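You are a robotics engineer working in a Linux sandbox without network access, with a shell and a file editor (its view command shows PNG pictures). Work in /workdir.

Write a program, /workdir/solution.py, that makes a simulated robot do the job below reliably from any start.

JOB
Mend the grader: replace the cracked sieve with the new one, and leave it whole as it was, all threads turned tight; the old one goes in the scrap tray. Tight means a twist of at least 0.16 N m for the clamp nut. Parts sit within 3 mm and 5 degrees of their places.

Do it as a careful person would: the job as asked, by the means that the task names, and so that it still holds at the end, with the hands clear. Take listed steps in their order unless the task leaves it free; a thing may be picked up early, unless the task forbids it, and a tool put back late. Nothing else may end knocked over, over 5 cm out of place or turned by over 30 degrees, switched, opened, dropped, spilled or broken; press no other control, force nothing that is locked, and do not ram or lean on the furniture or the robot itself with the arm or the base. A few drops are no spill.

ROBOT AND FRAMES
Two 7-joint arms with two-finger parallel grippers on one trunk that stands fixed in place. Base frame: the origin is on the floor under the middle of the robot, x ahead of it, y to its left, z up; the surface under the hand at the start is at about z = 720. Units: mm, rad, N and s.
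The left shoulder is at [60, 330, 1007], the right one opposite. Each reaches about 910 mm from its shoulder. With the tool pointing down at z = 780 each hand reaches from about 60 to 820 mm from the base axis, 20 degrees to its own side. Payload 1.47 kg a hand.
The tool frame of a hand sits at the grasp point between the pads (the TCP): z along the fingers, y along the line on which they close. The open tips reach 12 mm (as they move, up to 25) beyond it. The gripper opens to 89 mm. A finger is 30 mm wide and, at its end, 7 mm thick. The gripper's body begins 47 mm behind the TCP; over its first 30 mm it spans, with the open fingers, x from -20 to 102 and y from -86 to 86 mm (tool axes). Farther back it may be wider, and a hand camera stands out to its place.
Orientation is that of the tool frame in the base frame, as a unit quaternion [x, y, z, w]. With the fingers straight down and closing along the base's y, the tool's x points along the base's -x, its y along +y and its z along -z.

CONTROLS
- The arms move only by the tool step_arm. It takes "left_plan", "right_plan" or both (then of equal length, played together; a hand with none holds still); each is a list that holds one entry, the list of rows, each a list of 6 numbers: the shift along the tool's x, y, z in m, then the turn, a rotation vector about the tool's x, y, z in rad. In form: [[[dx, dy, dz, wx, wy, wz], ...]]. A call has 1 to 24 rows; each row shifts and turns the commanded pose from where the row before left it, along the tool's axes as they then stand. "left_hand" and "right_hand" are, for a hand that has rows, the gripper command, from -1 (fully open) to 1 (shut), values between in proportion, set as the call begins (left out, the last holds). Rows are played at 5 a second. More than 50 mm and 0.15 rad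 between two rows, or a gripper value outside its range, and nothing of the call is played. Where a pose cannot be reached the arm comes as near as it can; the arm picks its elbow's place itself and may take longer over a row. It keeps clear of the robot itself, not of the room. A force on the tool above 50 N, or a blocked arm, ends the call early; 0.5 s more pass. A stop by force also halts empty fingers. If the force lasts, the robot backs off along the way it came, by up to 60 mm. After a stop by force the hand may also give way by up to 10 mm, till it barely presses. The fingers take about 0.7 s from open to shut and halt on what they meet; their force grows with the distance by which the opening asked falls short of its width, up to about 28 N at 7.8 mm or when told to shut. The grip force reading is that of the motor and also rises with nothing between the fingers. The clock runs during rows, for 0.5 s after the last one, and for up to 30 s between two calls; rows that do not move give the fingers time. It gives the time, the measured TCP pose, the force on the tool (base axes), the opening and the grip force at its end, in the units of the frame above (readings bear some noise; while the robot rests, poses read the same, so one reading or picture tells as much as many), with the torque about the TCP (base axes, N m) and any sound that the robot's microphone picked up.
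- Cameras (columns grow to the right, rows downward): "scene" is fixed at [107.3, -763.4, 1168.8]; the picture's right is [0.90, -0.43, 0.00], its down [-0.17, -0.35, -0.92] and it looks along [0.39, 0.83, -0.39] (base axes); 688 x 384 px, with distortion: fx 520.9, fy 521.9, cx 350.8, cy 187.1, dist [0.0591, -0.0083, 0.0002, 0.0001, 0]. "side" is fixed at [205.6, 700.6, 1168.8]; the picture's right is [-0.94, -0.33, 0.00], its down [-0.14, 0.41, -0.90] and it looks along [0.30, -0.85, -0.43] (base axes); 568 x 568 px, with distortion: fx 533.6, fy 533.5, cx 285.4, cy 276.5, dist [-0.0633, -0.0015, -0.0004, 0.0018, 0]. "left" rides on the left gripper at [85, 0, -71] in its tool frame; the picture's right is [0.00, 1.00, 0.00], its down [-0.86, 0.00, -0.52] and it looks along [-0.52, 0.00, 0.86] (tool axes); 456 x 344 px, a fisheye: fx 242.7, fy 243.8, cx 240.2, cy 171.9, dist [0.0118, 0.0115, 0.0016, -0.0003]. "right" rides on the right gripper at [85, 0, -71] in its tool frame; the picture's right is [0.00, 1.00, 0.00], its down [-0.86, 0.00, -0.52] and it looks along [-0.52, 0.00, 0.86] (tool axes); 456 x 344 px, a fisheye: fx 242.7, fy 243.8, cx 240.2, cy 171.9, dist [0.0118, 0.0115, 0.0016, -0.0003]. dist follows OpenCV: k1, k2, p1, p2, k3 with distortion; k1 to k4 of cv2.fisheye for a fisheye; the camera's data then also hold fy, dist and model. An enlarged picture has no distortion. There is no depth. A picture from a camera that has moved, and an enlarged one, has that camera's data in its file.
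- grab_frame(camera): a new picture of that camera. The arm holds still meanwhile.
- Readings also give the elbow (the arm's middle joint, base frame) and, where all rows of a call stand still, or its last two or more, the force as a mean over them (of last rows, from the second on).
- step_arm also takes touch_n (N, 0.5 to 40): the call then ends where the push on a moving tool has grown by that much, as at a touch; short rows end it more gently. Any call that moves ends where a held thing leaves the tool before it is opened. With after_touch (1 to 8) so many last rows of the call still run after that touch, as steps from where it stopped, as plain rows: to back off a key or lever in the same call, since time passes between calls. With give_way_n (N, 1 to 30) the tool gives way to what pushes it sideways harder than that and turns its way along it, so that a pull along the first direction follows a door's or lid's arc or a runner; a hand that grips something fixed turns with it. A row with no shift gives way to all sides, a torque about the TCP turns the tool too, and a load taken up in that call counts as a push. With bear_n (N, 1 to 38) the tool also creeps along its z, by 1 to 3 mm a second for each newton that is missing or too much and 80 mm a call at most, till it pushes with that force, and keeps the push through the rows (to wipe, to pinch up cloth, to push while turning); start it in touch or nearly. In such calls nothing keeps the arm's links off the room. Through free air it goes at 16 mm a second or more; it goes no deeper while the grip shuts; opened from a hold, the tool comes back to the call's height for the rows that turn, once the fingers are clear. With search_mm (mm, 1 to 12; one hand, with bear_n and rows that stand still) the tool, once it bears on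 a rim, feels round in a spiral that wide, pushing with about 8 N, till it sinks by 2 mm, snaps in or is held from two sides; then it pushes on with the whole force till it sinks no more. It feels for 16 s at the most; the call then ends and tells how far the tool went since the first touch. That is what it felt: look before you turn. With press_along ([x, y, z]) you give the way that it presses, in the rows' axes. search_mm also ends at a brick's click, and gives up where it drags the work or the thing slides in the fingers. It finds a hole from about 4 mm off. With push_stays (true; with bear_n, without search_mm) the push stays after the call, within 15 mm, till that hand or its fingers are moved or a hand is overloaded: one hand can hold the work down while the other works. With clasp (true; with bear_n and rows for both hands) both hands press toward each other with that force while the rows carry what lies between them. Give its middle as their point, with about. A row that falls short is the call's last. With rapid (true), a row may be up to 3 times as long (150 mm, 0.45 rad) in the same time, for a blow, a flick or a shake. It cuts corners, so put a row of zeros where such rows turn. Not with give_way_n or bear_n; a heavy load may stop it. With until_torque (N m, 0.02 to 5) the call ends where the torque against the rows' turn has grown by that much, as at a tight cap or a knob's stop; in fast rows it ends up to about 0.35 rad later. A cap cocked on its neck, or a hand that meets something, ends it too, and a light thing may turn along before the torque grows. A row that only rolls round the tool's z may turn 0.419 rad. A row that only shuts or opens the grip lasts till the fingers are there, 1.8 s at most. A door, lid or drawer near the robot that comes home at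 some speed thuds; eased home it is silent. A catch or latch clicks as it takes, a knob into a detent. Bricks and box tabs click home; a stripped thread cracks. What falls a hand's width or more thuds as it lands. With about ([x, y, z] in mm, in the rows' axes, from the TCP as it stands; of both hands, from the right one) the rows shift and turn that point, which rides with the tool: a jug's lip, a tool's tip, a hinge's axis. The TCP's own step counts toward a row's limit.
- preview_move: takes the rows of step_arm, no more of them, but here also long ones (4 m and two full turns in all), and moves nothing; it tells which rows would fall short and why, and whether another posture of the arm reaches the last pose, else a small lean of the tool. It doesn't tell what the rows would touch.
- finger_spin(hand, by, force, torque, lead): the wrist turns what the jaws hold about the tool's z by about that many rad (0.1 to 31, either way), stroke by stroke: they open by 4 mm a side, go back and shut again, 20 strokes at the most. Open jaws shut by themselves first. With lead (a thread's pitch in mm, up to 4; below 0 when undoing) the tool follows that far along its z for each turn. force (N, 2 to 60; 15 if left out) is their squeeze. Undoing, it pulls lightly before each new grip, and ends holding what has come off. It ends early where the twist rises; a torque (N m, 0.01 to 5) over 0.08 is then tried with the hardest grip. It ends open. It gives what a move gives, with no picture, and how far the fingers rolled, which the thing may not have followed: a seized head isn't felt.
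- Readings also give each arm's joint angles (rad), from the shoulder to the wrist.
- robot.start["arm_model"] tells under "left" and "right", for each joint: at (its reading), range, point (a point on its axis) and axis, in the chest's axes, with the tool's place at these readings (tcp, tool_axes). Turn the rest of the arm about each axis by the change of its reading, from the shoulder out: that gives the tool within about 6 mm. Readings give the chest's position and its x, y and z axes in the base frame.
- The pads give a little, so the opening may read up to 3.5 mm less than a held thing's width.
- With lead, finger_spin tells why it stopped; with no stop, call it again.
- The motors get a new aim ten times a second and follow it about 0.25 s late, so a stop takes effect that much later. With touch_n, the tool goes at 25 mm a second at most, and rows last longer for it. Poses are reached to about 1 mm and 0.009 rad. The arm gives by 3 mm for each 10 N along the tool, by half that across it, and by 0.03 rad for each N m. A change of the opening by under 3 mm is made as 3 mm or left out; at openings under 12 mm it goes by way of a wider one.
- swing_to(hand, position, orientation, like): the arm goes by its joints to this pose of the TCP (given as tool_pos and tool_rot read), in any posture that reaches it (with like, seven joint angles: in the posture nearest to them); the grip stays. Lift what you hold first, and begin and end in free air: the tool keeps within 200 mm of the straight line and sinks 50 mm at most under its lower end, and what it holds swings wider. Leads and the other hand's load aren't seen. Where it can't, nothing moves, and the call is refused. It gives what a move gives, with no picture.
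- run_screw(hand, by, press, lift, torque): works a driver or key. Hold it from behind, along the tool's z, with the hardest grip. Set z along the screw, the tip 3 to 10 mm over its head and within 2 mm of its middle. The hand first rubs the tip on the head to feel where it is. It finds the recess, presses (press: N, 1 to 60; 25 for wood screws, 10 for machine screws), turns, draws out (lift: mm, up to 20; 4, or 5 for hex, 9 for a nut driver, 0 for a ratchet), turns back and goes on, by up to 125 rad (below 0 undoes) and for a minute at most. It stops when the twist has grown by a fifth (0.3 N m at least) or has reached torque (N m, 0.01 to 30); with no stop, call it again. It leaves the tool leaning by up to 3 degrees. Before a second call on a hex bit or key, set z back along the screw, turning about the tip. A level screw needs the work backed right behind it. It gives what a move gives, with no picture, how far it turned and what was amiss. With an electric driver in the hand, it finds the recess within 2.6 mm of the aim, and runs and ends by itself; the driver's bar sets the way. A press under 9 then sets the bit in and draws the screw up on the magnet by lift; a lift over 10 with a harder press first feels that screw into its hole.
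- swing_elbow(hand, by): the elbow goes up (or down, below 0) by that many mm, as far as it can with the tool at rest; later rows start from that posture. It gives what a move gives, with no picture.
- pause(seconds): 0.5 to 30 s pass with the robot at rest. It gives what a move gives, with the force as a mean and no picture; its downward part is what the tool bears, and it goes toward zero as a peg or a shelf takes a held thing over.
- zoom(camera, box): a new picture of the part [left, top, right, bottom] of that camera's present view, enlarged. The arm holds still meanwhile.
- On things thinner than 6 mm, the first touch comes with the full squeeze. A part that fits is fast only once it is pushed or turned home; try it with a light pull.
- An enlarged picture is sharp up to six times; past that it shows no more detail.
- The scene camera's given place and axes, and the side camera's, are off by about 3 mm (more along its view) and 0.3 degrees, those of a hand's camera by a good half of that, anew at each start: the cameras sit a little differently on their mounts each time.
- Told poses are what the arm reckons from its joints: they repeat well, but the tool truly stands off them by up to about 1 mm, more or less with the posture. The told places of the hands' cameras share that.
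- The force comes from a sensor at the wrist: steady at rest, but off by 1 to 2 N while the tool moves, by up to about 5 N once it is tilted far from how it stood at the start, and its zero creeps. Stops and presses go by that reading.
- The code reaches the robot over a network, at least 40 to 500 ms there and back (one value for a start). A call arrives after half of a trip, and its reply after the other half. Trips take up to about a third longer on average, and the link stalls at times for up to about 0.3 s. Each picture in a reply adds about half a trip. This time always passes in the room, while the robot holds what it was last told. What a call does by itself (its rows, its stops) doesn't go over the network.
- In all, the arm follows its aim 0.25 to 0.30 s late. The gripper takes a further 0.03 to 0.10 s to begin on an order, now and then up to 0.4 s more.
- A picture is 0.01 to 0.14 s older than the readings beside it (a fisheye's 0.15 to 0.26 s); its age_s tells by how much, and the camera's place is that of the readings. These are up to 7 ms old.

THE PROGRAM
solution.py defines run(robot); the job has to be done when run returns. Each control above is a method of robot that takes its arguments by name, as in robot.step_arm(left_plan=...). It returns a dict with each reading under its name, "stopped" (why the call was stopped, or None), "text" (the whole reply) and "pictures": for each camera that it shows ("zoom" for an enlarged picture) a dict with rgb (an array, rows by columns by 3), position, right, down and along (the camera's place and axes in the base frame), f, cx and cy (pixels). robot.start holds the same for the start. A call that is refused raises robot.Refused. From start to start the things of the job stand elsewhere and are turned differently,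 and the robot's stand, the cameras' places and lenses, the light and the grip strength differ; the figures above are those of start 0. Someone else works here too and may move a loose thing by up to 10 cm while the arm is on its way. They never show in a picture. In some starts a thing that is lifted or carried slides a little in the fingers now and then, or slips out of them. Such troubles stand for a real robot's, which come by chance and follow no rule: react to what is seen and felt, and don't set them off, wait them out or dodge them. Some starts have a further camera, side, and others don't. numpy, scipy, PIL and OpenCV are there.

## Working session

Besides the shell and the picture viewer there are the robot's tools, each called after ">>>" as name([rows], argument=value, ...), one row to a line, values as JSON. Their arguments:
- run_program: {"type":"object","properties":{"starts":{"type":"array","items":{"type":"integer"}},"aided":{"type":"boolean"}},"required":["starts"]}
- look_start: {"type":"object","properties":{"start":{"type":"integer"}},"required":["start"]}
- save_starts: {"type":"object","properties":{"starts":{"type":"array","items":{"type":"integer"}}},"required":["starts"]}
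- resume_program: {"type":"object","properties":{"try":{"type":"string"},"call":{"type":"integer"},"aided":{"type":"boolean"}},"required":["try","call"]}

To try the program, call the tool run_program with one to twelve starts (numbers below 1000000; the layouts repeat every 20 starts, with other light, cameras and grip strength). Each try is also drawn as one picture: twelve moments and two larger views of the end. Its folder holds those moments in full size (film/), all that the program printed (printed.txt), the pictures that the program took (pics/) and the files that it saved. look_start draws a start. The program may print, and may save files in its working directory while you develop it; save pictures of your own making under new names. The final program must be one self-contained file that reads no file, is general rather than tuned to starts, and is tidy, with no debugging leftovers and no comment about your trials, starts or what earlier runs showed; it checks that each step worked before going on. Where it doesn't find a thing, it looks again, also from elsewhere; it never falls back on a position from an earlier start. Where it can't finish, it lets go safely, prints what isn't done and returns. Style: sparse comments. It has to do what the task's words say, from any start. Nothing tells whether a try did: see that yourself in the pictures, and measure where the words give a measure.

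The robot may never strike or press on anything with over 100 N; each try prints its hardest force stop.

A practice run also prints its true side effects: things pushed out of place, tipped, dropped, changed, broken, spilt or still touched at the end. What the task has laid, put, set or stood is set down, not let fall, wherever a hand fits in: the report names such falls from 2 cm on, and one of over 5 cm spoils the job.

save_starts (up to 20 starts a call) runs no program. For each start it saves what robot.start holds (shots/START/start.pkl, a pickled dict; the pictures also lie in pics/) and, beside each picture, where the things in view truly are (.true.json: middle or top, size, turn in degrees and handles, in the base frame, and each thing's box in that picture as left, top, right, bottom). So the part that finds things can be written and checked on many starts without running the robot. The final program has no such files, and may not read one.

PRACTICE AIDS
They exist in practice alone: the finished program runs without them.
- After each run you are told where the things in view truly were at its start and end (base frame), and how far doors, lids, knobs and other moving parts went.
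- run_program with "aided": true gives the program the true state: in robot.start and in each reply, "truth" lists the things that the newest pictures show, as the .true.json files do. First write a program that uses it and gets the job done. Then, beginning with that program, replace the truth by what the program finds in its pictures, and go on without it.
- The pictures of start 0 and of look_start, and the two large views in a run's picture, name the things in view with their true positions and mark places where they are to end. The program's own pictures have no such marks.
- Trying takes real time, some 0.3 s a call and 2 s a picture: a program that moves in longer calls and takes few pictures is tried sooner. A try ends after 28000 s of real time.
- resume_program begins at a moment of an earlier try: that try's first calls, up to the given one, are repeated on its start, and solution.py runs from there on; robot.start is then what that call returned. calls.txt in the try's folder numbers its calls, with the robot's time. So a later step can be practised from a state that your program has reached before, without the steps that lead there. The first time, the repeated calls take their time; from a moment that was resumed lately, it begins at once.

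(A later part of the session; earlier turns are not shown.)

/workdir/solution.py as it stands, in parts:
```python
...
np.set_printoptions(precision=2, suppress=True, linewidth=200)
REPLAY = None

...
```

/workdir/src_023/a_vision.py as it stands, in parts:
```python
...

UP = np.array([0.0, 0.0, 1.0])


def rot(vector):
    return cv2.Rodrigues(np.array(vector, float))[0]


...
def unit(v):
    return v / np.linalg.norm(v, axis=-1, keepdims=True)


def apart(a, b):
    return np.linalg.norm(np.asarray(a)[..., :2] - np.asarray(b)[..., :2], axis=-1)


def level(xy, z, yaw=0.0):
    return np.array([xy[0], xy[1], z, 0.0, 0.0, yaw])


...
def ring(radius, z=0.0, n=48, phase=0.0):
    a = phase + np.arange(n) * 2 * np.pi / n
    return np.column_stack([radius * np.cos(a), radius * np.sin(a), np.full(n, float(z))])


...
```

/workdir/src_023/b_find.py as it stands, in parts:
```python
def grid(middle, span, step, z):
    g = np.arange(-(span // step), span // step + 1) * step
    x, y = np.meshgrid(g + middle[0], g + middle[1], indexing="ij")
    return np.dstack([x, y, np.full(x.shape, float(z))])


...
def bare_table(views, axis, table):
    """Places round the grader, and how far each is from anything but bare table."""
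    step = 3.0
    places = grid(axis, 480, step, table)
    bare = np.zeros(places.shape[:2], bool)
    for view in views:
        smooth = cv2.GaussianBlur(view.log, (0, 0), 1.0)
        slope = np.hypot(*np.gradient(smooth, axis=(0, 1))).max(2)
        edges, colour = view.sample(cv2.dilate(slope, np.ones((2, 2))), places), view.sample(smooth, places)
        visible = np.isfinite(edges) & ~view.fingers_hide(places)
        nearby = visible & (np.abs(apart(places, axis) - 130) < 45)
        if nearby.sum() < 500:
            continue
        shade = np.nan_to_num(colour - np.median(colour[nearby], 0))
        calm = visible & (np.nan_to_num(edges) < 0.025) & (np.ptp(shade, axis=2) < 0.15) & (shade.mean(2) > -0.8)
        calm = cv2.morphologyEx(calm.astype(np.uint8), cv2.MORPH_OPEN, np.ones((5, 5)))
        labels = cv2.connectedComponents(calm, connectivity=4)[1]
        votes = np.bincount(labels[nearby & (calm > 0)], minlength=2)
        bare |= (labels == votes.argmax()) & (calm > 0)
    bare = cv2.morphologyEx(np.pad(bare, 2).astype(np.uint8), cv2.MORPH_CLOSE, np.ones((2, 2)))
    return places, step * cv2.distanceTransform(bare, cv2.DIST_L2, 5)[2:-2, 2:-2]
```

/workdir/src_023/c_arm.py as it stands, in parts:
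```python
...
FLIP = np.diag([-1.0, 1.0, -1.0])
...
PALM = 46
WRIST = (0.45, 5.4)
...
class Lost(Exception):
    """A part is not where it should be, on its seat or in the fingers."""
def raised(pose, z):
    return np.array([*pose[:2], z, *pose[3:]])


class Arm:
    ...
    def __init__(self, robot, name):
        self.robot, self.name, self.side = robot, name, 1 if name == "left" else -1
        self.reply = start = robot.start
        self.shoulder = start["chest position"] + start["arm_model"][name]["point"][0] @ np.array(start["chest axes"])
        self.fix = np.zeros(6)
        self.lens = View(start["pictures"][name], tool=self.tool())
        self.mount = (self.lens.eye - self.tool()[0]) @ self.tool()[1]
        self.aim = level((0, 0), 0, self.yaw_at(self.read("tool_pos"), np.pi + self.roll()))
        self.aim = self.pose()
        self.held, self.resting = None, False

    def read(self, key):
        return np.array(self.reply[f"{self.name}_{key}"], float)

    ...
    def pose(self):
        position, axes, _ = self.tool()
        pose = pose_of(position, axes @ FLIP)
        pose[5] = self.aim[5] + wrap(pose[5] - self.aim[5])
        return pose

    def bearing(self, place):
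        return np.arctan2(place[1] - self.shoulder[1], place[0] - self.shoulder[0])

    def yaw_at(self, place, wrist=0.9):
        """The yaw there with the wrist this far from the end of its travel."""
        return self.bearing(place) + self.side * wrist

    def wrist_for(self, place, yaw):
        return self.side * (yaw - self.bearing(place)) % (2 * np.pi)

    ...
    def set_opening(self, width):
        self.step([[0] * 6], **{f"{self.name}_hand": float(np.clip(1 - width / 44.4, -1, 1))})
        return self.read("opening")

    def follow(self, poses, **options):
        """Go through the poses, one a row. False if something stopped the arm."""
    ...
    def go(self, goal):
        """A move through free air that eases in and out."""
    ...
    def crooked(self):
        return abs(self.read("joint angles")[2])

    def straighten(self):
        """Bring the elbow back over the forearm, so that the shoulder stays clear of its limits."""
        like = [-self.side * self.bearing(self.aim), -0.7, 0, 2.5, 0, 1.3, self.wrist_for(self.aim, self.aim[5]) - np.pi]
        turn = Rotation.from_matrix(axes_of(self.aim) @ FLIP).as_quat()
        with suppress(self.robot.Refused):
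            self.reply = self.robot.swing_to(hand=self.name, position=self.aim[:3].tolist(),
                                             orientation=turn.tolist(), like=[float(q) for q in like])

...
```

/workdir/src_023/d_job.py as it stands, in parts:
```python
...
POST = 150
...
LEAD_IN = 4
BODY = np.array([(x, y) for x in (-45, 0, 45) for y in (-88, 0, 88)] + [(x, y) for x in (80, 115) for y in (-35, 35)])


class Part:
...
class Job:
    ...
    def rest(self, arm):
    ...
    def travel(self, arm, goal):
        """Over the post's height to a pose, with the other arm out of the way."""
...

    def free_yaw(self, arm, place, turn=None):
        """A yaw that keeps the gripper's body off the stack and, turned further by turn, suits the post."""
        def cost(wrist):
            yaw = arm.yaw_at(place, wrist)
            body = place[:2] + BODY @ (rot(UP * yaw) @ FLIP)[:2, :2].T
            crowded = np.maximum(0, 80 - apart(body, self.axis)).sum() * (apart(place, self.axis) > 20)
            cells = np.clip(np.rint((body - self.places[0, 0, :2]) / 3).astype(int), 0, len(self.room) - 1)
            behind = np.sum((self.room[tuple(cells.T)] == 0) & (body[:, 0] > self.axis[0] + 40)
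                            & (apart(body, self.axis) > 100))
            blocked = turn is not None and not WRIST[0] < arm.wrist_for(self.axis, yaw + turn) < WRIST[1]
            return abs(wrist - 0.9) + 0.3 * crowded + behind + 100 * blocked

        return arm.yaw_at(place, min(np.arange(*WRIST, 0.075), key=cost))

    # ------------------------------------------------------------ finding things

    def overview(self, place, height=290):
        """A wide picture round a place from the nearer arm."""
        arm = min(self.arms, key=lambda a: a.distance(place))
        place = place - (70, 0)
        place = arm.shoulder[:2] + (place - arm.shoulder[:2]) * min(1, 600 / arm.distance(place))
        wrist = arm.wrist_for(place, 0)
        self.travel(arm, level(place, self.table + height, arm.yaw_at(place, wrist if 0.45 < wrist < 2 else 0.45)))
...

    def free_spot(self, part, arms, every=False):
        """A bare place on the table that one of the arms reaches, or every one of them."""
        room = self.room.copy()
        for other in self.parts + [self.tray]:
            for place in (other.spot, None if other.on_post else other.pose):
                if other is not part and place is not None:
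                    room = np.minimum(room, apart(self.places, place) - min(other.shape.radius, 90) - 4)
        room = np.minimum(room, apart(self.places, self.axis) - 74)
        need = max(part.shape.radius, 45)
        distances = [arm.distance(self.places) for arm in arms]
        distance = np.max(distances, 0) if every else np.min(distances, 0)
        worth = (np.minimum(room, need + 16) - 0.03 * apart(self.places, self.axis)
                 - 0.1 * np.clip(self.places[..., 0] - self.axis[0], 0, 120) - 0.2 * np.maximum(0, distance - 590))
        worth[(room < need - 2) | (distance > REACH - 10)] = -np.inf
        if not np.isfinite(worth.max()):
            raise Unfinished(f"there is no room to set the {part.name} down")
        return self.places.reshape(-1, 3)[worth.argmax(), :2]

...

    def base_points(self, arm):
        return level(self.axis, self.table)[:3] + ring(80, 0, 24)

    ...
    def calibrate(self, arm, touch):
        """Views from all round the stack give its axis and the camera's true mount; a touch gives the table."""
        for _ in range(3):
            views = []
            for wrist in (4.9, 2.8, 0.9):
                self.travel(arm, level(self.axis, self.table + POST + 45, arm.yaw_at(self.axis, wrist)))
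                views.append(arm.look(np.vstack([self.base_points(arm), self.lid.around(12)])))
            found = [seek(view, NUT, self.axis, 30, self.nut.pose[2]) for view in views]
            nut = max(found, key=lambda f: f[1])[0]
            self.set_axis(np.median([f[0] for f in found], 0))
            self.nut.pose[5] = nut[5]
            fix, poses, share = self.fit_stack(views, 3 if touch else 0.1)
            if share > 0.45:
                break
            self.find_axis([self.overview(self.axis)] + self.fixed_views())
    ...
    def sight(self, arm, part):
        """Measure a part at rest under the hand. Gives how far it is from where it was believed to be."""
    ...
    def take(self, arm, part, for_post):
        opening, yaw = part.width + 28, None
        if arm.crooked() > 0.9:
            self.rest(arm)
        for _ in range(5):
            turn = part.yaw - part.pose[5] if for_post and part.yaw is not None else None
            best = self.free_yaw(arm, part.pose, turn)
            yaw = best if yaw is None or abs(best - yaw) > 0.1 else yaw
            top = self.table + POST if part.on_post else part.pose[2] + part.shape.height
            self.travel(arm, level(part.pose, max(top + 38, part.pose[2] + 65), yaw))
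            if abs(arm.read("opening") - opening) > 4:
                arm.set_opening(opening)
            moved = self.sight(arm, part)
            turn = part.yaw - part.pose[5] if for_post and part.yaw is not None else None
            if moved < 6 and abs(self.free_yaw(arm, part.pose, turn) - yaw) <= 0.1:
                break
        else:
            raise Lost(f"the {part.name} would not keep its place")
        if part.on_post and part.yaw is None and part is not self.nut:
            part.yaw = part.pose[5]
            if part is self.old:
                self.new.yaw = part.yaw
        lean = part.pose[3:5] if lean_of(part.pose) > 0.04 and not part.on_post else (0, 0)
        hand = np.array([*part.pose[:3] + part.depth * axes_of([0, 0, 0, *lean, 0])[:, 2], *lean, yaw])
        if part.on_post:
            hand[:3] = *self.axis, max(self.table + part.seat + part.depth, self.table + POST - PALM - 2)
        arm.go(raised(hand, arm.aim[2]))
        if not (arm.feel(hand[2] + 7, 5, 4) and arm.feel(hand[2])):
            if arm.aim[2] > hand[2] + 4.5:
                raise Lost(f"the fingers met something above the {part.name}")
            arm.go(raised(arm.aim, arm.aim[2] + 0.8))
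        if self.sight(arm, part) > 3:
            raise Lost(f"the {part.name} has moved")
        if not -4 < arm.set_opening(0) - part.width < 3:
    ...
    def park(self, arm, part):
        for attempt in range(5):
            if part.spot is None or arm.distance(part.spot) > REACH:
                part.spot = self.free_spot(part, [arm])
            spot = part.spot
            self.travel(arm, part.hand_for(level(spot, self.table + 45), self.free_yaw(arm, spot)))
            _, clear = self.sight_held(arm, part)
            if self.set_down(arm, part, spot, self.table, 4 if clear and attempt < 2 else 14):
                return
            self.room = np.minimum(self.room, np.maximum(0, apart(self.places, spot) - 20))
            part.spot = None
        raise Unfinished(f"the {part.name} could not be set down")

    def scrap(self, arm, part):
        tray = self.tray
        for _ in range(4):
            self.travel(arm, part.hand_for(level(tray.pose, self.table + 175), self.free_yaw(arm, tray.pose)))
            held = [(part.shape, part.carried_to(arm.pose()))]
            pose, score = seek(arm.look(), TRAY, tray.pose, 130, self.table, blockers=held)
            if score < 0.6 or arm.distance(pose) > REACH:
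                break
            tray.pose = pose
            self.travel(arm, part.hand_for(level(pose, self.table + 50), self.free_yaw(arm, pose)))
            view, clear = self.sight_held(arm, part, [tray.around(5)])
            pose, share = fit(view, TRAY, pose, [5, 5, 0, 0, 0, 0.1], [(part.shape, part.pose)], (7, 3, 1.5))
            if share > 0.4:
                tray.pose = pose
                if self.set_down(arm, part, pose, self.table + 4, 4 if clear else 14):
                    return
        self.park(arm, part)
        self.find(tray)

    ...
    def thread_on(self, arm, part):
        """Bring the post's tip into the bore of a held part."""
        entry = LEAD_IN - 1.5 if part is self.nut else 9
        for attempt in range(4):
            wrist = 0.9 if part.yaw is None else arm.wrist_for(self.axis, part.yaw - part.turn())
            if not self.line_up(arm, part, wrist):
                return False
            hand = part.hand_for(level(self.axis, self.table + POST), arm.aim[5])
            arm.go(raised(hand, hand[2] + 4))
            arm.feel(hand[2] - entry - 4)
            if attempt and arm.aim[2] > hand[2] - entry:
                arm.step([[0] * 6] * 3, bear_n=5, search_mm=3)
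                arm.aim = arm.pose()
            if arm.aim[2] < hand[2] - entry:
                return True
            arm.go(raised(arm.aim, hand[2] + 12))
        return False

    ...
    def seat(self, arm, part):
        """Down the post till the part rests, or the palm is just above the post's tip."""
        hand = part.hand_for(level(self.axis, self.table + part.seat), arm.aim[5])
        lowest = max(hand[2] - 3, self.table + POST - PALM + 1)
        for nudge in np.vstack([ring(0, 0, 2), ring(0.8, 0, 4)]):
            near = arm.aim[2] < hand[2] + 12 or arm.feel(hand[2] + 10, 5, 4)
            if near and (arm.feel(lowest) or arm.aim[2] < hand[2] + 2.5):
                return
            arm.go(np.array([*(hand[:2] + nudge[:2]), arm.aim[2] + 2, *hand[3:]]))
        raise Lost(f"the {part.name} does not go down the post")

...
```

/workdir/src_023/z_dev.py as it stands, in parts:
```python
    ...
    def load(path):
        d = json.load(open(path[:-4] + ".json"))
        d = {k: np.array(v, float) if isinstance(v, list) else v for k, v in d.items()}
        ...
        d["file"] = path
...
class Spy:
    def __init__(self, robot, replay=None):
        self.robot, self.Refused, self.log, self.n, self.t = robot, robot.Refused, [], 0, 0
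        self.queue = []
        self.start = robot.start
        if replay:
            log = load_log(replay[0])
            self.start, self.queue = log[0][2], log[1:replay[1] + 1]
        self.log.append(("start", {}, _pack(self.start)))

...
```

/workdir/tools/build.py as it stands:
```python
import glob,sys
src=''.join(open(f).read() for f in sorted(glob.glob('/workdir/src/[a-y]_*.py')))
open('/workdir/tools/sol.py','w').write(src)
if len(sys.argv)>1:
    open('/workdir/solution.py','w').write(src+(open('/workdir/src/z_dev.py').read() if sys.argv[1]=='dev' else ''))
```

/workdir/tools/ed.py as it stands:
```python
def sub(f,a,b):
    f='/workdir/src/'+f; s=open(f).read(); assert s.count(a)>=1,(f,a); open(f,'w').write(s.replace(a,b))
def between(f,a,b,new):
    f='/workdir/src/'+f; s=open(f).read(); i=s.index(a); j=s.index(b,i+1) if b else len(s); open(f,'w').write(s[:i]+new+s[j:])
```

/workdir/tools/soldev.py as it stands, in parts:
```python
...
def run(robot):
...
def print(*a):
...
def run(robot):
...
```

```bash
cd /workdir && python - <<'E'
import sys; sys.path.insert(0,'tools')
from ed import *
sub('d_job.py','''[(x, y) for x in (80, 115) for y in (-35, 35)])
''','''[(x, y) for x in (80, 115) for y in (-35, 35)])
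FINGERS = np.array([(x, y) for x in (-15, 0, 15) for y in (-46, 46)])
''')
between('d_job.py','    def free_yaw(','    # ------------------------------------------------------------ finding things','''    def suits_post(self, arm, part, yaw, slack=0.0):
        """Whether the wrist, taking a part at this yaw, can give it the yaw that it is to have on the post."""
        if part.yaw is None:
            return True
        return WRIST[0] - slack < arm.wrist_for(self.axis, yaw + part.yaw - part.pose[5]) < WRIST[1] + slack

    def free_yaw(self, arm, part, place, for_post=False):
        """A yaw for the hand at a place that keeps its body off the stack and its fingers off other things."""
        room = self.clearance(part)

        def cells(points):
            return tuple(np.clip(np.rint((points - self.places[0, 0, :2]) / CELL).astype(int), 0, len(room) - 1).T)

        def cost(wrist):
            yaw = arm.yaw_at(place, wrist)
            body, fingers = (place[:2] + points @ (rot(UP * yaw) @ FLIP)[:2, :2].T for points in (BODY, FINGERS))
            unseen = (self.room[cells(body)] == 0) & (body[:, 0] > self.axis[0] + 40) & (apart(body, self.axis) > 100)
            total = abs(wrist - 0.9) + unseen.sum() + 1000 * (for_post and not self.suits_post(arm, part, yaw))
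            if apart(place, self.axis) > 20:
                total += 0.3 * np.maximum(0, 80 - apart(body, self.axis)).sum()
                if part is self.nut:
                    total += 0.5 * np.maximum(0, 1 - room[cells(fingers)]).sum()
            return total

        return arm.yaw_at(place, min(np.arange(*WRIST, 0.075), key=cost))

''')
between('d_job.py','    def free_spot(','        need = max(','''    def clearance(self, part):
        """How far each place on the table is from anything but this part."""
        room = np.minimum(self.room, apart(self.places, self.axis) - 74)
        for other in self.parts + [self.tray]:
            for place in (other.spot, None if other.on_post else other.pose):
                if other is not part and place is not None:
                    room = np.minimum(room, apart(self.places, place) - min(other.shape.radius, 90) - 4)
        return room

    def free_spot(self, part, arms, every=False):
        """A bare place on the table that one of the arms reaches, or every one of them."""
        room = self.clearance(part)
''')
between('d_job.py','        opening, yaw = part.width + 28, None','        else:\n            raise Lost(f"the {part.name} would not keep','''        opening = part.width + 28
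        if arm.crooked() > 0.9:
            self.rest(arm)
        for _ in range(5):
            yaw = self.free_yaw(arm, part, part.pose, for_post)
            top = self.table + POST if part.on_post else part.pose[2] + part.shape.height
            self.travel(arm, level(part.pose, max(top + 38, part.pose[2] + 65), yaw))
            if abs(arm.read("opening") - opening) > 4:
                arm.set_opening(opening)
            if self.sight(arm, part) < 6 and (not for_post or self.suits_post(arm, part, yaw, 0.1)):
                break
''')
sub('d_job.py','self.table + POST - PALM - 2)','self.table + POST - PALM + 0.6)')
sub('d_job.py','self.free_yaw(arm, spot)','self.free_yaw(arm, part, spot)')
sub('d_job.py','self.free_yaw(arm, tray.pose)','self.free_yaw(arm, part, tray.pose)')
sub('d_job.py','self.free_yaw(arm, pose)','self.free_yaw(arm, part, pose)')
sub('d_job.py','''        for nudge in np.vstack([ring(0, 0, 2), ring(0.8, 0, 4)]):
''','''        for nudge in np.tile(ring(0.7, 0, 4)[:, :2], (2, 1)):
''')
sub('d_job.py','''            arm.go(np.array([*(hand[:2] + nudge[:2]), arm.aim[2] + 2, *hand[3:]]))
''','''            push = (arm.read("wrist_force") - arm.idle)[:2]
            shift = 0.3 * push + 0.5 * unit(push) if np.linalg.norm(push) > 0.9 else nudge
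            arm.follow([arm.aim + level(np.clip(shift, -2, 2), 2)] * 2)
''')
sub('d_job.py','''            arm.go(raised(hand, hand[2] + 4))
''','''            arm.go(raised(hand, hand[2] + 4))
            arm.idle = arm.read("wrist_force")
''')
sub('d_job.py','''"""Down the post till the part rests, or the palm is just above the post's tip."""''','''"""Down the post till the part rests or the palm nears the post's tip, yielding sideways where it catches."""''')
sub('c_arm.py','self.held, self.resting = None, False','self.held, self.resting, self.idle = None, False, np.zeros(3)')
sub('b_find.py','''    step = 3.0
    places = grid(axis, 480, step, table)''','''    places = grid(axis, 480, CELL, table)''')
sub('b_find.py','return places, step * cv2.dist','return places, CELL * cv2.dist')
sub('a_vision.py','UP = np.array([0.0, 0.0, 1.0])\n','UP = np.array([0.0, 0.0, 1.0])\nCELL = 3.0\n')
sub('d_job.py','def base_points(self, arm):','def base_points(self):')
sub('d_job.py','self.base_points(arm)','self.base_points()')
E
grep -n "free_yaw\|base_points" src/d_job.py; awk 'length>120{print FILENAME": "FNR": "length}' src/[a-d]*.py; cat runs/023_start7/printed.txt; cat runs/023_start7/calls.txt | sed -n 190,200p
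```

```text
112:    def free_yaw(self, arm, part, place, for_post=False):
235:    def base_points(self):
252:                views.append(arm.look(np.vstack([self.base_points(), self.lid.around(12)])))
287:        view = arm.look(np.vstack([points, self.base_points()]) if part.on_post else points)
378:            yaw = self.free_yaw(arm, part, part.pose, for_post)
438:            self.travel(arm, part.hand_for(level(spot, self.table + 45), self.free_yaw(arm, part, spot)))
449:            self.travel(arm, part.hand_for(level(tray.pose, self.table + 175), self.free_yaw(arm, part, tray.pose)))
455:            self.travel(arm, part.hand_for(level(pose, self.table + 50), self.free_yaw(arm, part, pose)))
514:            view, clear = self.sight_held(arm, part, [self.base_points()])
src/c_arm.py: 119: 121
Looking again: the new sieve does not go down the post.
The grader is mended.
190 394.6 s zoom
191 396.8 s step_arm
192 400.6 s step_arm
193 403.3 s step_arm
194 404.8 s step_arm
195 406.8 s step_arm
196 408.2 s step_arm
197 409.6 s step_arm
198 411.4 s step_arm
199 412.8 s step_arm
200 414.5 s step_arm
```

```bash
cd /workdir && python - <<'E'
import sys; sys.path.insert(0,'tools')
from ed import *
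sub('c_arm.py','''        like = [-self.side * self.bearing(self.aim), -0.7, 0, 2.5, 0, 1.3, self.wrist_for(self.aim, self.aim[5]) - np.pi]
''','''        roll = self.wrist_for(self.aim, self.aim[5]) - np.pi
        like = [-self.side * self.bearing(self.aim), -0.7, 0, 2.5, 0, 1.3, roll]
''')
E
python tools/build.py dev && cp solution.py tools/soldev.py && cat > tools/offline.py <<'E'
import sys; sys.path.insert(0,'/workdir/tools')
import soldev as S
class End(BaseException): pass
class R:
    offline=True
    class Refused(Exception): pass
    start=None
    def __getattr__(self,n):
        def f(**k): raise End(f'live call {n}')
        return f
S.REPLAY=(sys.argv[1],int(sys.argv[2]))
try: S.run(R())
except End as e: print('END',e)
E
python tools/offline.py runs/023_start7 192 | grep -v "^ #" | tail -32 | cut -c1-200
```

```text
   #158 t335.5 l 16r {'touch_n': 4} p[507.2, 0.1, 828.2] F[0.2, 0.1, 1.1] T0.0 o48.3 j-2.037  
   #159 t337.8 l 6r {'touch_n': 3} p[508.0, 0.4, 823.2] F[-0.6, 0.6, 1.6] T-0.01 o48.3 j-2.033 STOP 
   #160 t339.2 l 3r {} p[507.5, 0.7, 824.0] F[0.5, 0.0, 1.1] T0.0 o48.3 j-2.035  
   #162 t341.3 l 1r {'left_hand': 1.0} p[507.5, 0.5, 824.1] F[0.3, -0.6, 1.0] T0.0 o19.2 j-2.035  
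   #163 t343.2 l 5r {'touch_n': 5} p[507.6, 0.7, 831.2] F[0.6, -0.6, 0.1] T-0.01 o19.2 j-2.04  
   #164 t347.5 l 17r {'touch_n': 6} p[507.5, 0.9, 914.1] F[0.5, 0.1, 0.2] T-0.01 o18.9 j-2.094  
== #164 t347.5 scrap ['left', 'cracked sieve']
   #165 t350.9 l 13r {} p[618.5, 239.0, 931.8] F[0.5, 0.2, 0.1] T-0.01 o18.2 j-2.152  
   #167 t354.4 l 9r {} p[620.8, 238.6, 806.6] F[0.5, 0.3, 0.4] T0.0 o18.2 j-2.101  
   #169 t356.5 l 3r {} p[619.5, 237.9, 806.5] F[0.6, 0.2, 0.4] T0.0 o18.2 j-2.098  
   #170 t358.7 l 7r {'touch_n': 4} p[619.2, 237.8, 776.3] F[0.5, 0.0, 0.2] T0.0 o18.2 j-2.082  
   #171 t362.1 l 16r {'touch_n': 3} p[619.4, 237.4, 765.3] F[0.4, 0.3, 1.3] T0.0 o18.2 j-2.075 STOP 
   #172 t363.3 l 1r {'left_hand': 0.09909909909909909} p[619.4, 237.5, 765.3] F[0.5, 0.3, 1.1] T0.0 o39.7 j-2.075  
   #173 t365.2 l 5r {} p[618.8, 237.6, 800.0] F[0.5, 0.2, 0.9] T0.0 o39.7 j-2.091  
== #174 t365.2 take ['right', 'new sieve', True]
   #175 t368.0 l 7r {} p[619.0, 237.8, 920.2] F[0.4, 0.1, 1.0] T0.0 o39.7 j-2.14  
   #176 t371.3 l 12r {} p[330.0, 430.0, 999.7] F[0.4, 0.2, 1.0] T0.01 o39.7 j-2.286  
   #177 t374.5 r 12r {} p[545.1, -204.7, 919.3] F[-0.5, -0.3, 0.1] T0.0 o89.0 j-2.206  
   #178 t376.8 r 7r {} p[545.2, -204.8, 784.4] F[-0.6, -0.3, 0.4] T0.0 o89.0 j-2.14  
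   #179 t378.2 r 1r {'right_hand': -0.08108108108108114} p[545.3, -204.8, 784.5] F[-0.5, -0.3, 0.3] T0.0 o48.6 j-2.14  
   #181 t380.3 r 3r {} p[544.1, -206.9, 784.6] F[-0.5, -0.1, 0.2] T0.0 o48.6 j-2.143  
   #182 t382.1 r 5r {'touch_n': 4} p[544.0, -206.7, 760.5] F[-0.7, -0.1, 0.3] T0.0 o48.6 j-2.128  
   #183 t384.2 r 6r {'touch_n': 3} p[543.7, -207.3, 752.8] F[-0.5, -0.2, 0.4] T0.0 o48.6 j-2.122  
   #185 t386.1 r 1r {'right_hand': 1.0} p[543.8, -207.1, 753.1] F[-0.4, 0.0, 0.5] T0.0 o18.2 j-2.122  
== #185 t386.1 mount ['right', 'new sieve']
   #186 t388.9 r 10r {} p[543.9, -206.4, 920.3] F[-0.3, -0.1, -0.6] T-0.01 o18.2 j-2.206  
   #187 t392.0 r 11r {} p[508.7, -0.0, 916.6] F[-0.5, -0.3, -0.4] T0.0 o18.2 j-2.065  
   #189 t394.4 r 5r {} p[509.0, -0.3, 919.4] F[-0.8, -0.1, -0.4] T0.0 o18.2 j-2.002  
   #191 t396.8 r 5r {} p[509.7, -0.4, 909.7] F[-0.6, -0.1, -0.4] T-0.01 o18.2 j-1.998  
   #192 t400.6 r 15r {'touch_n': 3} p[508.7, -0.7, 893.0] F[-0.7, -0.1, -0.2] T0.0 o18.2 j-1.984  
== #192 t400.6 seat ['right', 'new sieve']
END live call step_arm
```

```bash
cd /workdir && sed -i 's|^REPLAY = None|REPLAY = ("/workdir/runs/023_start7", 192)|' solution.py && grep -n "^REPLAY" solution.py; head -3 runs/022_start4/printed.txt | cut -c1-200
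```

```text
1238:REPLAY = ("/workdir/runs/023_start7", 192)
3.3 [ 329.6  430.1 1000. ] [ 0.147 -0.728 -0.393  2.515 -0.264  1.319 -1.974]
swing 4.7 [ 329.8  429.8 1000. ] [-0.318 -0.663 -0.031  2.524 -0.017  1.279 -2.224] None []
8.0 [ 329.7 -430.   999.6] [ 0.66  -0.963 -0.721  2.484 -0.574  1.494 -1.646]
```

>>> resume_program(try="023_start7", call=192, aided=true)

```text
start 7: the program ran to its end; ended at 741 s after 159 calls; force stops 0; side effects: none; picture: runs/024_start7/film.png
truly, at the start (base frame, mm): green sieve middle [507.0, 0.0, 759.0], turned -90.0 degrees; blue sieve middle [507.0, 0.0, 780.0], turned -90.0 degrees; new sieve middle [543.0, -207.0, 733.0], turned -109.0 degrees; red sieve middle [507.0, 0.0, 822.0], turned -90.0 degrees; grader lid middle [507.0, 0.0, 844.0], turned -90.0 degrees; clamp nut middle [507.0, 0.0, 869.0], turned -90.0 degrees; cracked sieve middle [507.0, 0.0, 801.0], turned -90.0 degrees; scrap tray top [619.0, 234.0, 724.0], turned -72.0 degrees; grader base middle [507.0, 0.0, 795.0], turned -90.0 degrees; red plug middle [394.0, -346.0, 726.0], turned 0.0 degrees; scrap tray middle [619.0, 234.0, 737.0], turned -72.0 degrees; blue plug middle [488.0, -374.0, 726.0], turned 0.0 degrees; spindle middle [597.0, 425.0, 765.0], turned -90.0 degrees; thumb nut middle [447.0, 430.0, 728.0], turned -90.0 degrees; black plug middle [347.0, -456.0, 726.0], turned 0.0 degrees; die block middle [597.0, 465.0, 738.0], turned -90.0 degrees
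truly, at the end (base frame, mm): green sieve middle [507.0, 0.0, 759.0], turned -90.0 degrees; blue sieve middle [507.0, 0.0, 780.0], turned -90.0 degrees; new sieve middle [508.0, 0.0, 801.0], turned -91.0 degrees; red sieve middle [508.0, 0.0, 822.0], turned -91.0 degrees; grader lid middle [508.0, 0.0, 844.0], turned -91.0 degrees; clamp nut middle [507.0, 0.0, 868.0], turned -91.0 degrees; cracked sieve middle [619.0, 238.0, 737.0], turned -70.0 degrees; scrap tray top [619.0, 234.0, 724.0], turned -72.0 degrees; black plug middle [347.0, -456.0, 726.0], turned 0.0 degrees; red plug middle [394.0, -346.0, 726.0], turned 0.0 degrees; thumb nut middle [447.0, 430.0, 728.0], turned -90.0 degrees; thumb nut middle [447.0, 510.0, 728.0], turned -90.0 degrees; green plug middle [441.0, -547.0, 726.0], turned 0.0 degrees; blue plug middle [488.0, -374.0, 726.0], turned 0.0 degrees; spindle middle [597.0, 425.0, 765.0], turned -90.0 degrees; cup die middle [597.0, 510.0, 756.0], turned -90.0 degrees
eft hand): the torque grew by the amount asked; the commanded pose is now the measured one']
== #333 t709.7 tighten ['left', 0.25, 0.4]
   #334 t711.0 l 1r {'left_hand': -0.21621621621621623} p[509.2, -0.6, 884.5] F[0.6, 0.4, 1.1] T0.0 o54.1 j0.436  
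   #335 t712.1 l 1r {} p[509.3, -0.6, 884.6] F[0.6, 0.3, 1.1] T0.0 o54.1 j0.597  
   #336 t713.5 l 3r {} p[508.3, -0.1, 885.4] F[0.7, 0.1, 1.0] T0.0 o54.1 j0.593  
   #337 t715.6 l 1r {'left_hand': 1.0} p[508.3, -0.4, 885.5] F[2.6, -2.5, 1.1] T0.12 o39.7 j0.595  
   #338 t716.8 l 2r {} p[508.3, -0.4, 885.5] F[-2.2, 2.1, 12.0] T-0.01 o39.7 j0.595  
   #339 t719.4 l 6r {'until_torque': 0.4} p[509.0, -0.6, 884.7] F[1.8, 1.2, 1.1] T-0.17 o38.7 j0.407 STOP ['stopped in row 6 (left hand): the torque grew by the amount asked; the commanded pose is now the measured one']
== #339 t719.4 tighten ['left', 0.25, 0.25]
   #340 t720.6 l 1r {'left_hand': -0.21621621621621623} p[509.0, -0.6, 884.7] F[0.8, 0.2, 1.1] T-0.01 o54.1 j0.41  
   #341 t721.7 l 1r {} p[509.0, -0.6, 884.6] F[0.6, 0.1, 0.9] T-0.01 o54.1 j0.593  
   #342 t723.2 l 3r {} p[508.3, -0.3, 885.4] F[0.5, 0.1, 1.2] T-0.01 o54.1 j0.583  
   #343 t725.1 l 1r {'left_hand': 1.0} p[508.2, -0.3, 885.5] F[0.1, -0.1, 1.5] T-0.05 o40.0 j0.583  
   #344 t726.4 l 2r {} p[508.2, -0.3, 885.5] F[-5.1, 4.3, 13.1] T0.04 o40.0 j0.583  
   #345 t727.8 l 6r {'until_torque': 0.25} p[509.5, -0.5, 885.1] F[1.8, 0.3, 1.2] T-0.2 o39.7 j0.529 STOP ['stopped in row 3 (left hand): the torque grew by the amount asked; the commanded pose is now the measured one']
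   #346 t729.0 l 1r {'left_hand': -0.3513513513513513} p[509.4, -0.5, 885.1] F[0.5, 0.3, 1.2] T0.0 o60.5 j0.532  
   #347 t731.1 l 5r {} p[509.4, -0.5, 919.9] F[0.8, 0.5, 1.0] T0.0 o60.5 j0.525  
 #348 fit BASE [508.04 0.32 720.40 | 0.0 0.0 0.0] -> [507.46 0.30 720.40 | -0.0 0.0 0.0] share 0.84
 #348 seek NUT span 2 -> [505.46 0.30 858.90 | 0.0 0.0 0.0] score 0.96
 #348 fit NUT [507.46 0.30 858.90 | 0.0 0.0 0.0] -> [507.27 -0.20 858.59 | -0.0 -0.0 -1.3] share 1.00
 #348 fit NUT [507.46 0.30 866.40 | 0.0 0.0 0.0] -> [510.76 -0.88 866.37 | -0.0 0.0 -1.3] share 0.31
== #348 t731.1 inspect []
   #349 t737.2 l 24r {} p[549.8, 238.3, 1010.1] F[0.7, 0.1, 1.5] T-0.01 o60.5 j-2.676  
 #350 seek TRAY span 30 -> [619.98 235.43 720.40 | 0.0 0.0 19.0] score 0.98
 #350 seek YELLOW span 30 -> [621.18 237.99 720.40 | 0.0 0.0 0.0] score 0.98
   #351 t741.1 l 12r {} p[328.8, 430.0, 1000.1] F[0.6, 0.4, 1.1] T0.0 o60.5 j-2.234  
The grader is mended.
```

```bash
cd /workdir && awk '/== #192/{f=1} /== #2[12][0-9].*mount/{f=0} f' runs/024_start7/printed.txt | cut -c1-200 | head -24; grep "^==\|^[A-Z]" runs/024_start7/printed.txt | tail -22 | tr '\n' ' '
```

```text
== #192 t400.6 seat ['right', 'new sieve']
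   #193 t410.0 r 12r {'touch_n': 4} p[508.7, -0.5, 854.3] F[-2.1, 0.4, 0.1] T0.0 o18.2 j-1.963 STOP 
   #194 t411.2 r 2r {} p[508.6, -0.5, 856.0] F[-1.4, 0.2, -0.4] T-0.01 o18.2 j-1.965  
   #195 t413.1 r 5r {'touch_n': 4} p[508.6, -0.5, 833.1] F[-0.6, -0.2, -0.2] T0.0 o18.2 j-1.951  
   #196 t416.1 r 8r {'touch_n': 3} p[508.8, -0.3, 824.3] F[-0.3, 0.2, 0.2] T0.0 o18.2 j-1.944 STOP 
 #197 best_fit YELLOW [508.11 -0.17 788.82 | -0.2 -0.2 -91.1] -> [508.11 -0.17 788.89 | -0.1 0.1 -91.1] share 0.90
 #197 hole_yaw -91.1 match 0.75
   #198 t418.0 r 1r {'right_hand': 0.09909909909909909} p[508.7, -0.4, 824.3] F[-0.3, 0.1, 0.4] T0.0 o40.0 j-1.946  
   #199 t420.1 r 6r {} p[508.7, -0.1, 910.5] F[-0.4, 0.0, 0.3] T-0.01 o40.0 j-1.988  
 #200 fit BASE [508.37 -0.44 720.40 | 0.0 0.0 0.0] -> [508.62 -0.31 720.40 | 0.0 -0.0 0.0] share 0.94
 #200 best_fit YELLOW [508.62 -0.31 788.40 | 0.0 0.0 -91.1] -> [508.56 -0.43 788.15 | -0.2 -0.4 -91.1] share 0.96
 #200 hole_yaw -91.1 match 0.80
== #200 t420.1 take ['right', 'red sieve', True]
   #201 t422.2 r 3r {} p[508.4, -0.4, 920.6] F[-0.4, 0.0, 0.1] T0.0 o40.0 j-1.991  
   #202 t424.6 r 8r {} p[383.4, 80.2, 920.2] F[-0.2, -0.2, 0.3] T-0.01 o40.0 j-1.908  
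   #203 t426.9 r 7r {} p[383.6, 80.2, 785.7] F[-0.3, 0.1, 0.4] T0.01 o40.0 j-1.789  
   #204 t428.2 r 1r {'right_hand': -0.08108108108108114} p[383.6, 80.4, 786.0] F[-0.2, -0.1, 0.2] T0.01 o48.0 j-1.787  
 #205 seek RED span 14 -> [385.55 82.54 720.88 | 0.0 0.0 0.0] score 0.98
 #205 best_fit RED [385.55 82.54 720.88 | -0.0 -0.2 -37.5] -> [383.60 81.95 720.28 | -0.2 -0.4 -37.5] share 0.95
 #205 hole_yaw -37.5 match 0.91
   #206 t430.1 r 3r {} p[383.9, 82.5, 785.9] F[-0.1, -0.1, 0.4] T0.0 o48.0 j-1.785  
   #207 t432.3 r 6r {'touch_n': 4} p[384.2, 81.6, 759.2] F[-0.3, -0.2, 0.5] T-0.01 o48.0 j-1.758  
   #208 t434.4 r 6r {'touch_n': 3} p[383.6, 82.5, 751.6] F[-0.5, -0.1, 0.3] T0.0 o48.0 j-1.749  
 #209 seek RED span 14 -> [385.60 83.95 720.28 | 0.0 0.0 0.0] score 0.98
== #152 t322.9 take ['left', 'cracked sieve', False] == #164 t347.5 scrap ['left', 'cracked sieve'] == #174 t365.2 take ['right', 'new sieve', True] == #185 t386.1 mount ['right', 'new sieve'] == #192 t400.6 seat ['right', 'new sieve'] == #200 t420.1 take ['right', 'red sieve', True] == #210 t436.3 mount ['right', 'red sieve'] == #220 t456.7 seat ['right', 'red sieve'] == #226 t466.3 take ['left', 'lid', True] == #237 t487.4 mount ['left', 'lid'] == #242 t499.1 seat ['left', 'lid'] == #247 t507.0 take ['left', 'clamp nut', True] == #258 t529.3 mount ['left', 'clamp nut'] == #264 t546.0 screw_on ['left'] == #309 t668.2 tighten ['left', 1.1, 0.3] == #315 t681.5 tighten ['left', 0.25, 0.4] == #321 t691.5 tighten ['left', 0.25, 0.25] == #327 t700.8 tighten ['left', 1.1, 0.3] == #333 t709.7 tighten ['left', 0.25, 0.4] == #339 t719.4 tighten ['left', 0.25, 0.25] == #348 t731.1 inspect [] The grader is mended. 
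```

```bash
cd /workdir && cat > tools/tight.py <<'E'
import sys,json,numpy as np
for d in sys.argv[1:]:
    log=json.load(open(d+'/log.json')); out=[]; yaw=None; rows=[]
    def nut(r):
        for t in r.get('truth') or []:
            if t['name']=='clamp nut' and 'yaw' in t: return t['yaw'],t['foot_top_z'][0]
    for n,(name,kw,r) in enumerate(log):
        if 'until_torque' in kw and (kw['until_torque']>0.1 or r['stopped']):
            h='left' if 'left_plan' in kw else 'right'; p=log[n-1][2]
            a,b=nut(p),nut(r)
            dy=f"{((a[0]-b[0]+180)%360-180):.1f}" if a and b else '?'
            out.append(f"{kw['until_torque']}{'S' if r['stopped'] else '-'} j{abs(np.degrees(r[h+'_joint angles'][6]-p[h+'_joint angles'][6])):.0f} n{dy} T0{p[h+'_wrist_torque'][2]:+.2f}")
    print(d[-11:],' | '.join(out), b[1] if b else '')
E
python tools/tight.py runs/023_* runs/021_start{2,6,8,9}; sed -n 1,3p runs/023_start7/calls.txt; ls runs/019_start5 runs/020_start5 | head -30
```

```text
023_start10 0.1S j152 n161.0 T0+0.00 | 0.3S j40 n30.0 T0-0.07 | 0.4- j13 n1.0 T0+0.12 | 0.25- j13 n0.0 T0+0.02 | 0.3S j1 n-2.0 T0-0.11 | 0.4S j2 n-1.0 T0+0.09 | 0.25S j1 n-1.0 T0+0.01 858.0
023_start11 0.1S j147 n153.0 T0-0.01 | 0.3S j32 n31.0 T0-0.02 | 0.4S j9 n4.0 T0-0.19 | 0.25S j1 n-2.0 T0-0.08 858.0
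023_start12 0.1S j160 n163.0 T0+0.00 | 0.3S j29 n30.0 T0+0.04 | 0.4S j1 n1.0 T0+0.14 | 0.25S j3 n2.0 T0+0.10 858.0
023_start13 0.1S j148 n158.0 T0+0.00 | 0.3S j25 n26.0 T0+0.04 | 0.4S j5 n4.0 T0-0.19 | 0.25S j0 n0.0 T0+0.03 858.0
023_start14 0.1S j144 n153.0 T0+0.01 | 0.3S j36 n31.0 T0+0.04 | 0.4- j13 n3.0 T0-0.03 | 0.25S j1 n-1.0 T0-0.02 858.0
023_start15 0.1S j146 n155.0 T0+0.02 | 0.3S j37 n31.0 T0+0.02 | 0.4- j13 n2.0 T0+0.02 | 0.25S j1 n0.0 T0+0.15 858.0
023_start16 0.1S j154 n159.0 T0-0.01 | 0.3S j23 n23.0 T0-0.02 | 0.4S j7 n7.0 T0+0.07 | 0.25S j1 n1.0 T0+0.11 858.0
023_start17 0.1S j150 n158.0 T0+0.02 | 0.3S j20 n21.0 T0+0.04 | 0.4S j7 n7.0 T0+0.19 | 0.25S j2 n2.0 T0-0.01 858.0
023_start18 0.1S j151 n162.0 T0+0.03 | 0.3S j24 n26.0 T0+0.12 | 0.4- j13 n7.0 T0+0.18 | 0.25S j1 n1.0 T0+0.18 858.0
/023_start4 0.1S j143 n153.0 T0-0.02 | 0.3S j32 n35.0 T0+0.00 | 0.4S j4 n2.0 T0-0.11 | 0.25S j6 n0.0 T0-0.11 858.0
/023_start7 0.1S j143 n149.0 T0-0.01 | 0.3S j34 n35.0 T0+0.05 | 0.4- j13 n6.0 T0+0.05 | 0.25S j12 n0.0 T0+0.06 | 0.3S j4 n-1.0 T0+0.06 | 0.4S j12 n1.0 T0+0.02 | 0.25S j2 n-1.0 T0-0.08 858.0
/021_start2 0.1S j154 n162.0 T0-0.02 | 0.3S j29 n30.0 T0+0.08 | 0.45- j13 n11.0 T0+0.07 | 0.25S j1 n-2.0 T0-0.03 858.0
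/021_start6 0.1S j148 n159.0 T0+0.01 | 0.3S j27 n29.0 T0+0.04 | 0.45- j13 n5.0 T0+0.15 | 0.25S j0 n1.0 T0+0.04 858.0
/021_start8 0.1S j145 n152.0 T0-0.01 | 0.3S j33 n35.0 T0+0.00 | 0.45S j5 n6.0 T0+0.13 | 0.25S j3 n-1.0 T0-0.22 858.0
/021_start9 0.1S j149 n160.0 T0+0.00 | 0.3S j29 n31.0 T0+0.07 | 0.45S j5 n3.0 T0-0.04 | 0.25S j5 n0.0 T0+0.01 858.0
1 3.4 s step_arm
2 5.5 s swing_to
3 7.6 s step_arm
runs/019_start5:
a.json
a.npy
a.pkl
a.txt
big.json
calls.txt
film
film.png
printed.txt
solution.py

runs/020_start5:
calls.txt
film
film.png
pics
printed.txt
solution.py
```

```bash
cd /workdir && python - <<'E'
import sys; sys.path.insert(0,'tools')
from ed import *
sub('z_dev.py','''        if replay:
''','''        if not replay and int(round(self.start["left_tool_pos"][0] * 10)) % 2:
            self.start = {**self.start, "pictures": {k: v for k, v in self.start["pictures"].items() if k != "side"}}
        if replay:
''')
E
python tools/build.py dev && cp solution.py tools/soldev.py && grep -n "^REPLAY" solution.py
```

```text
1238:REPLAY = None
```

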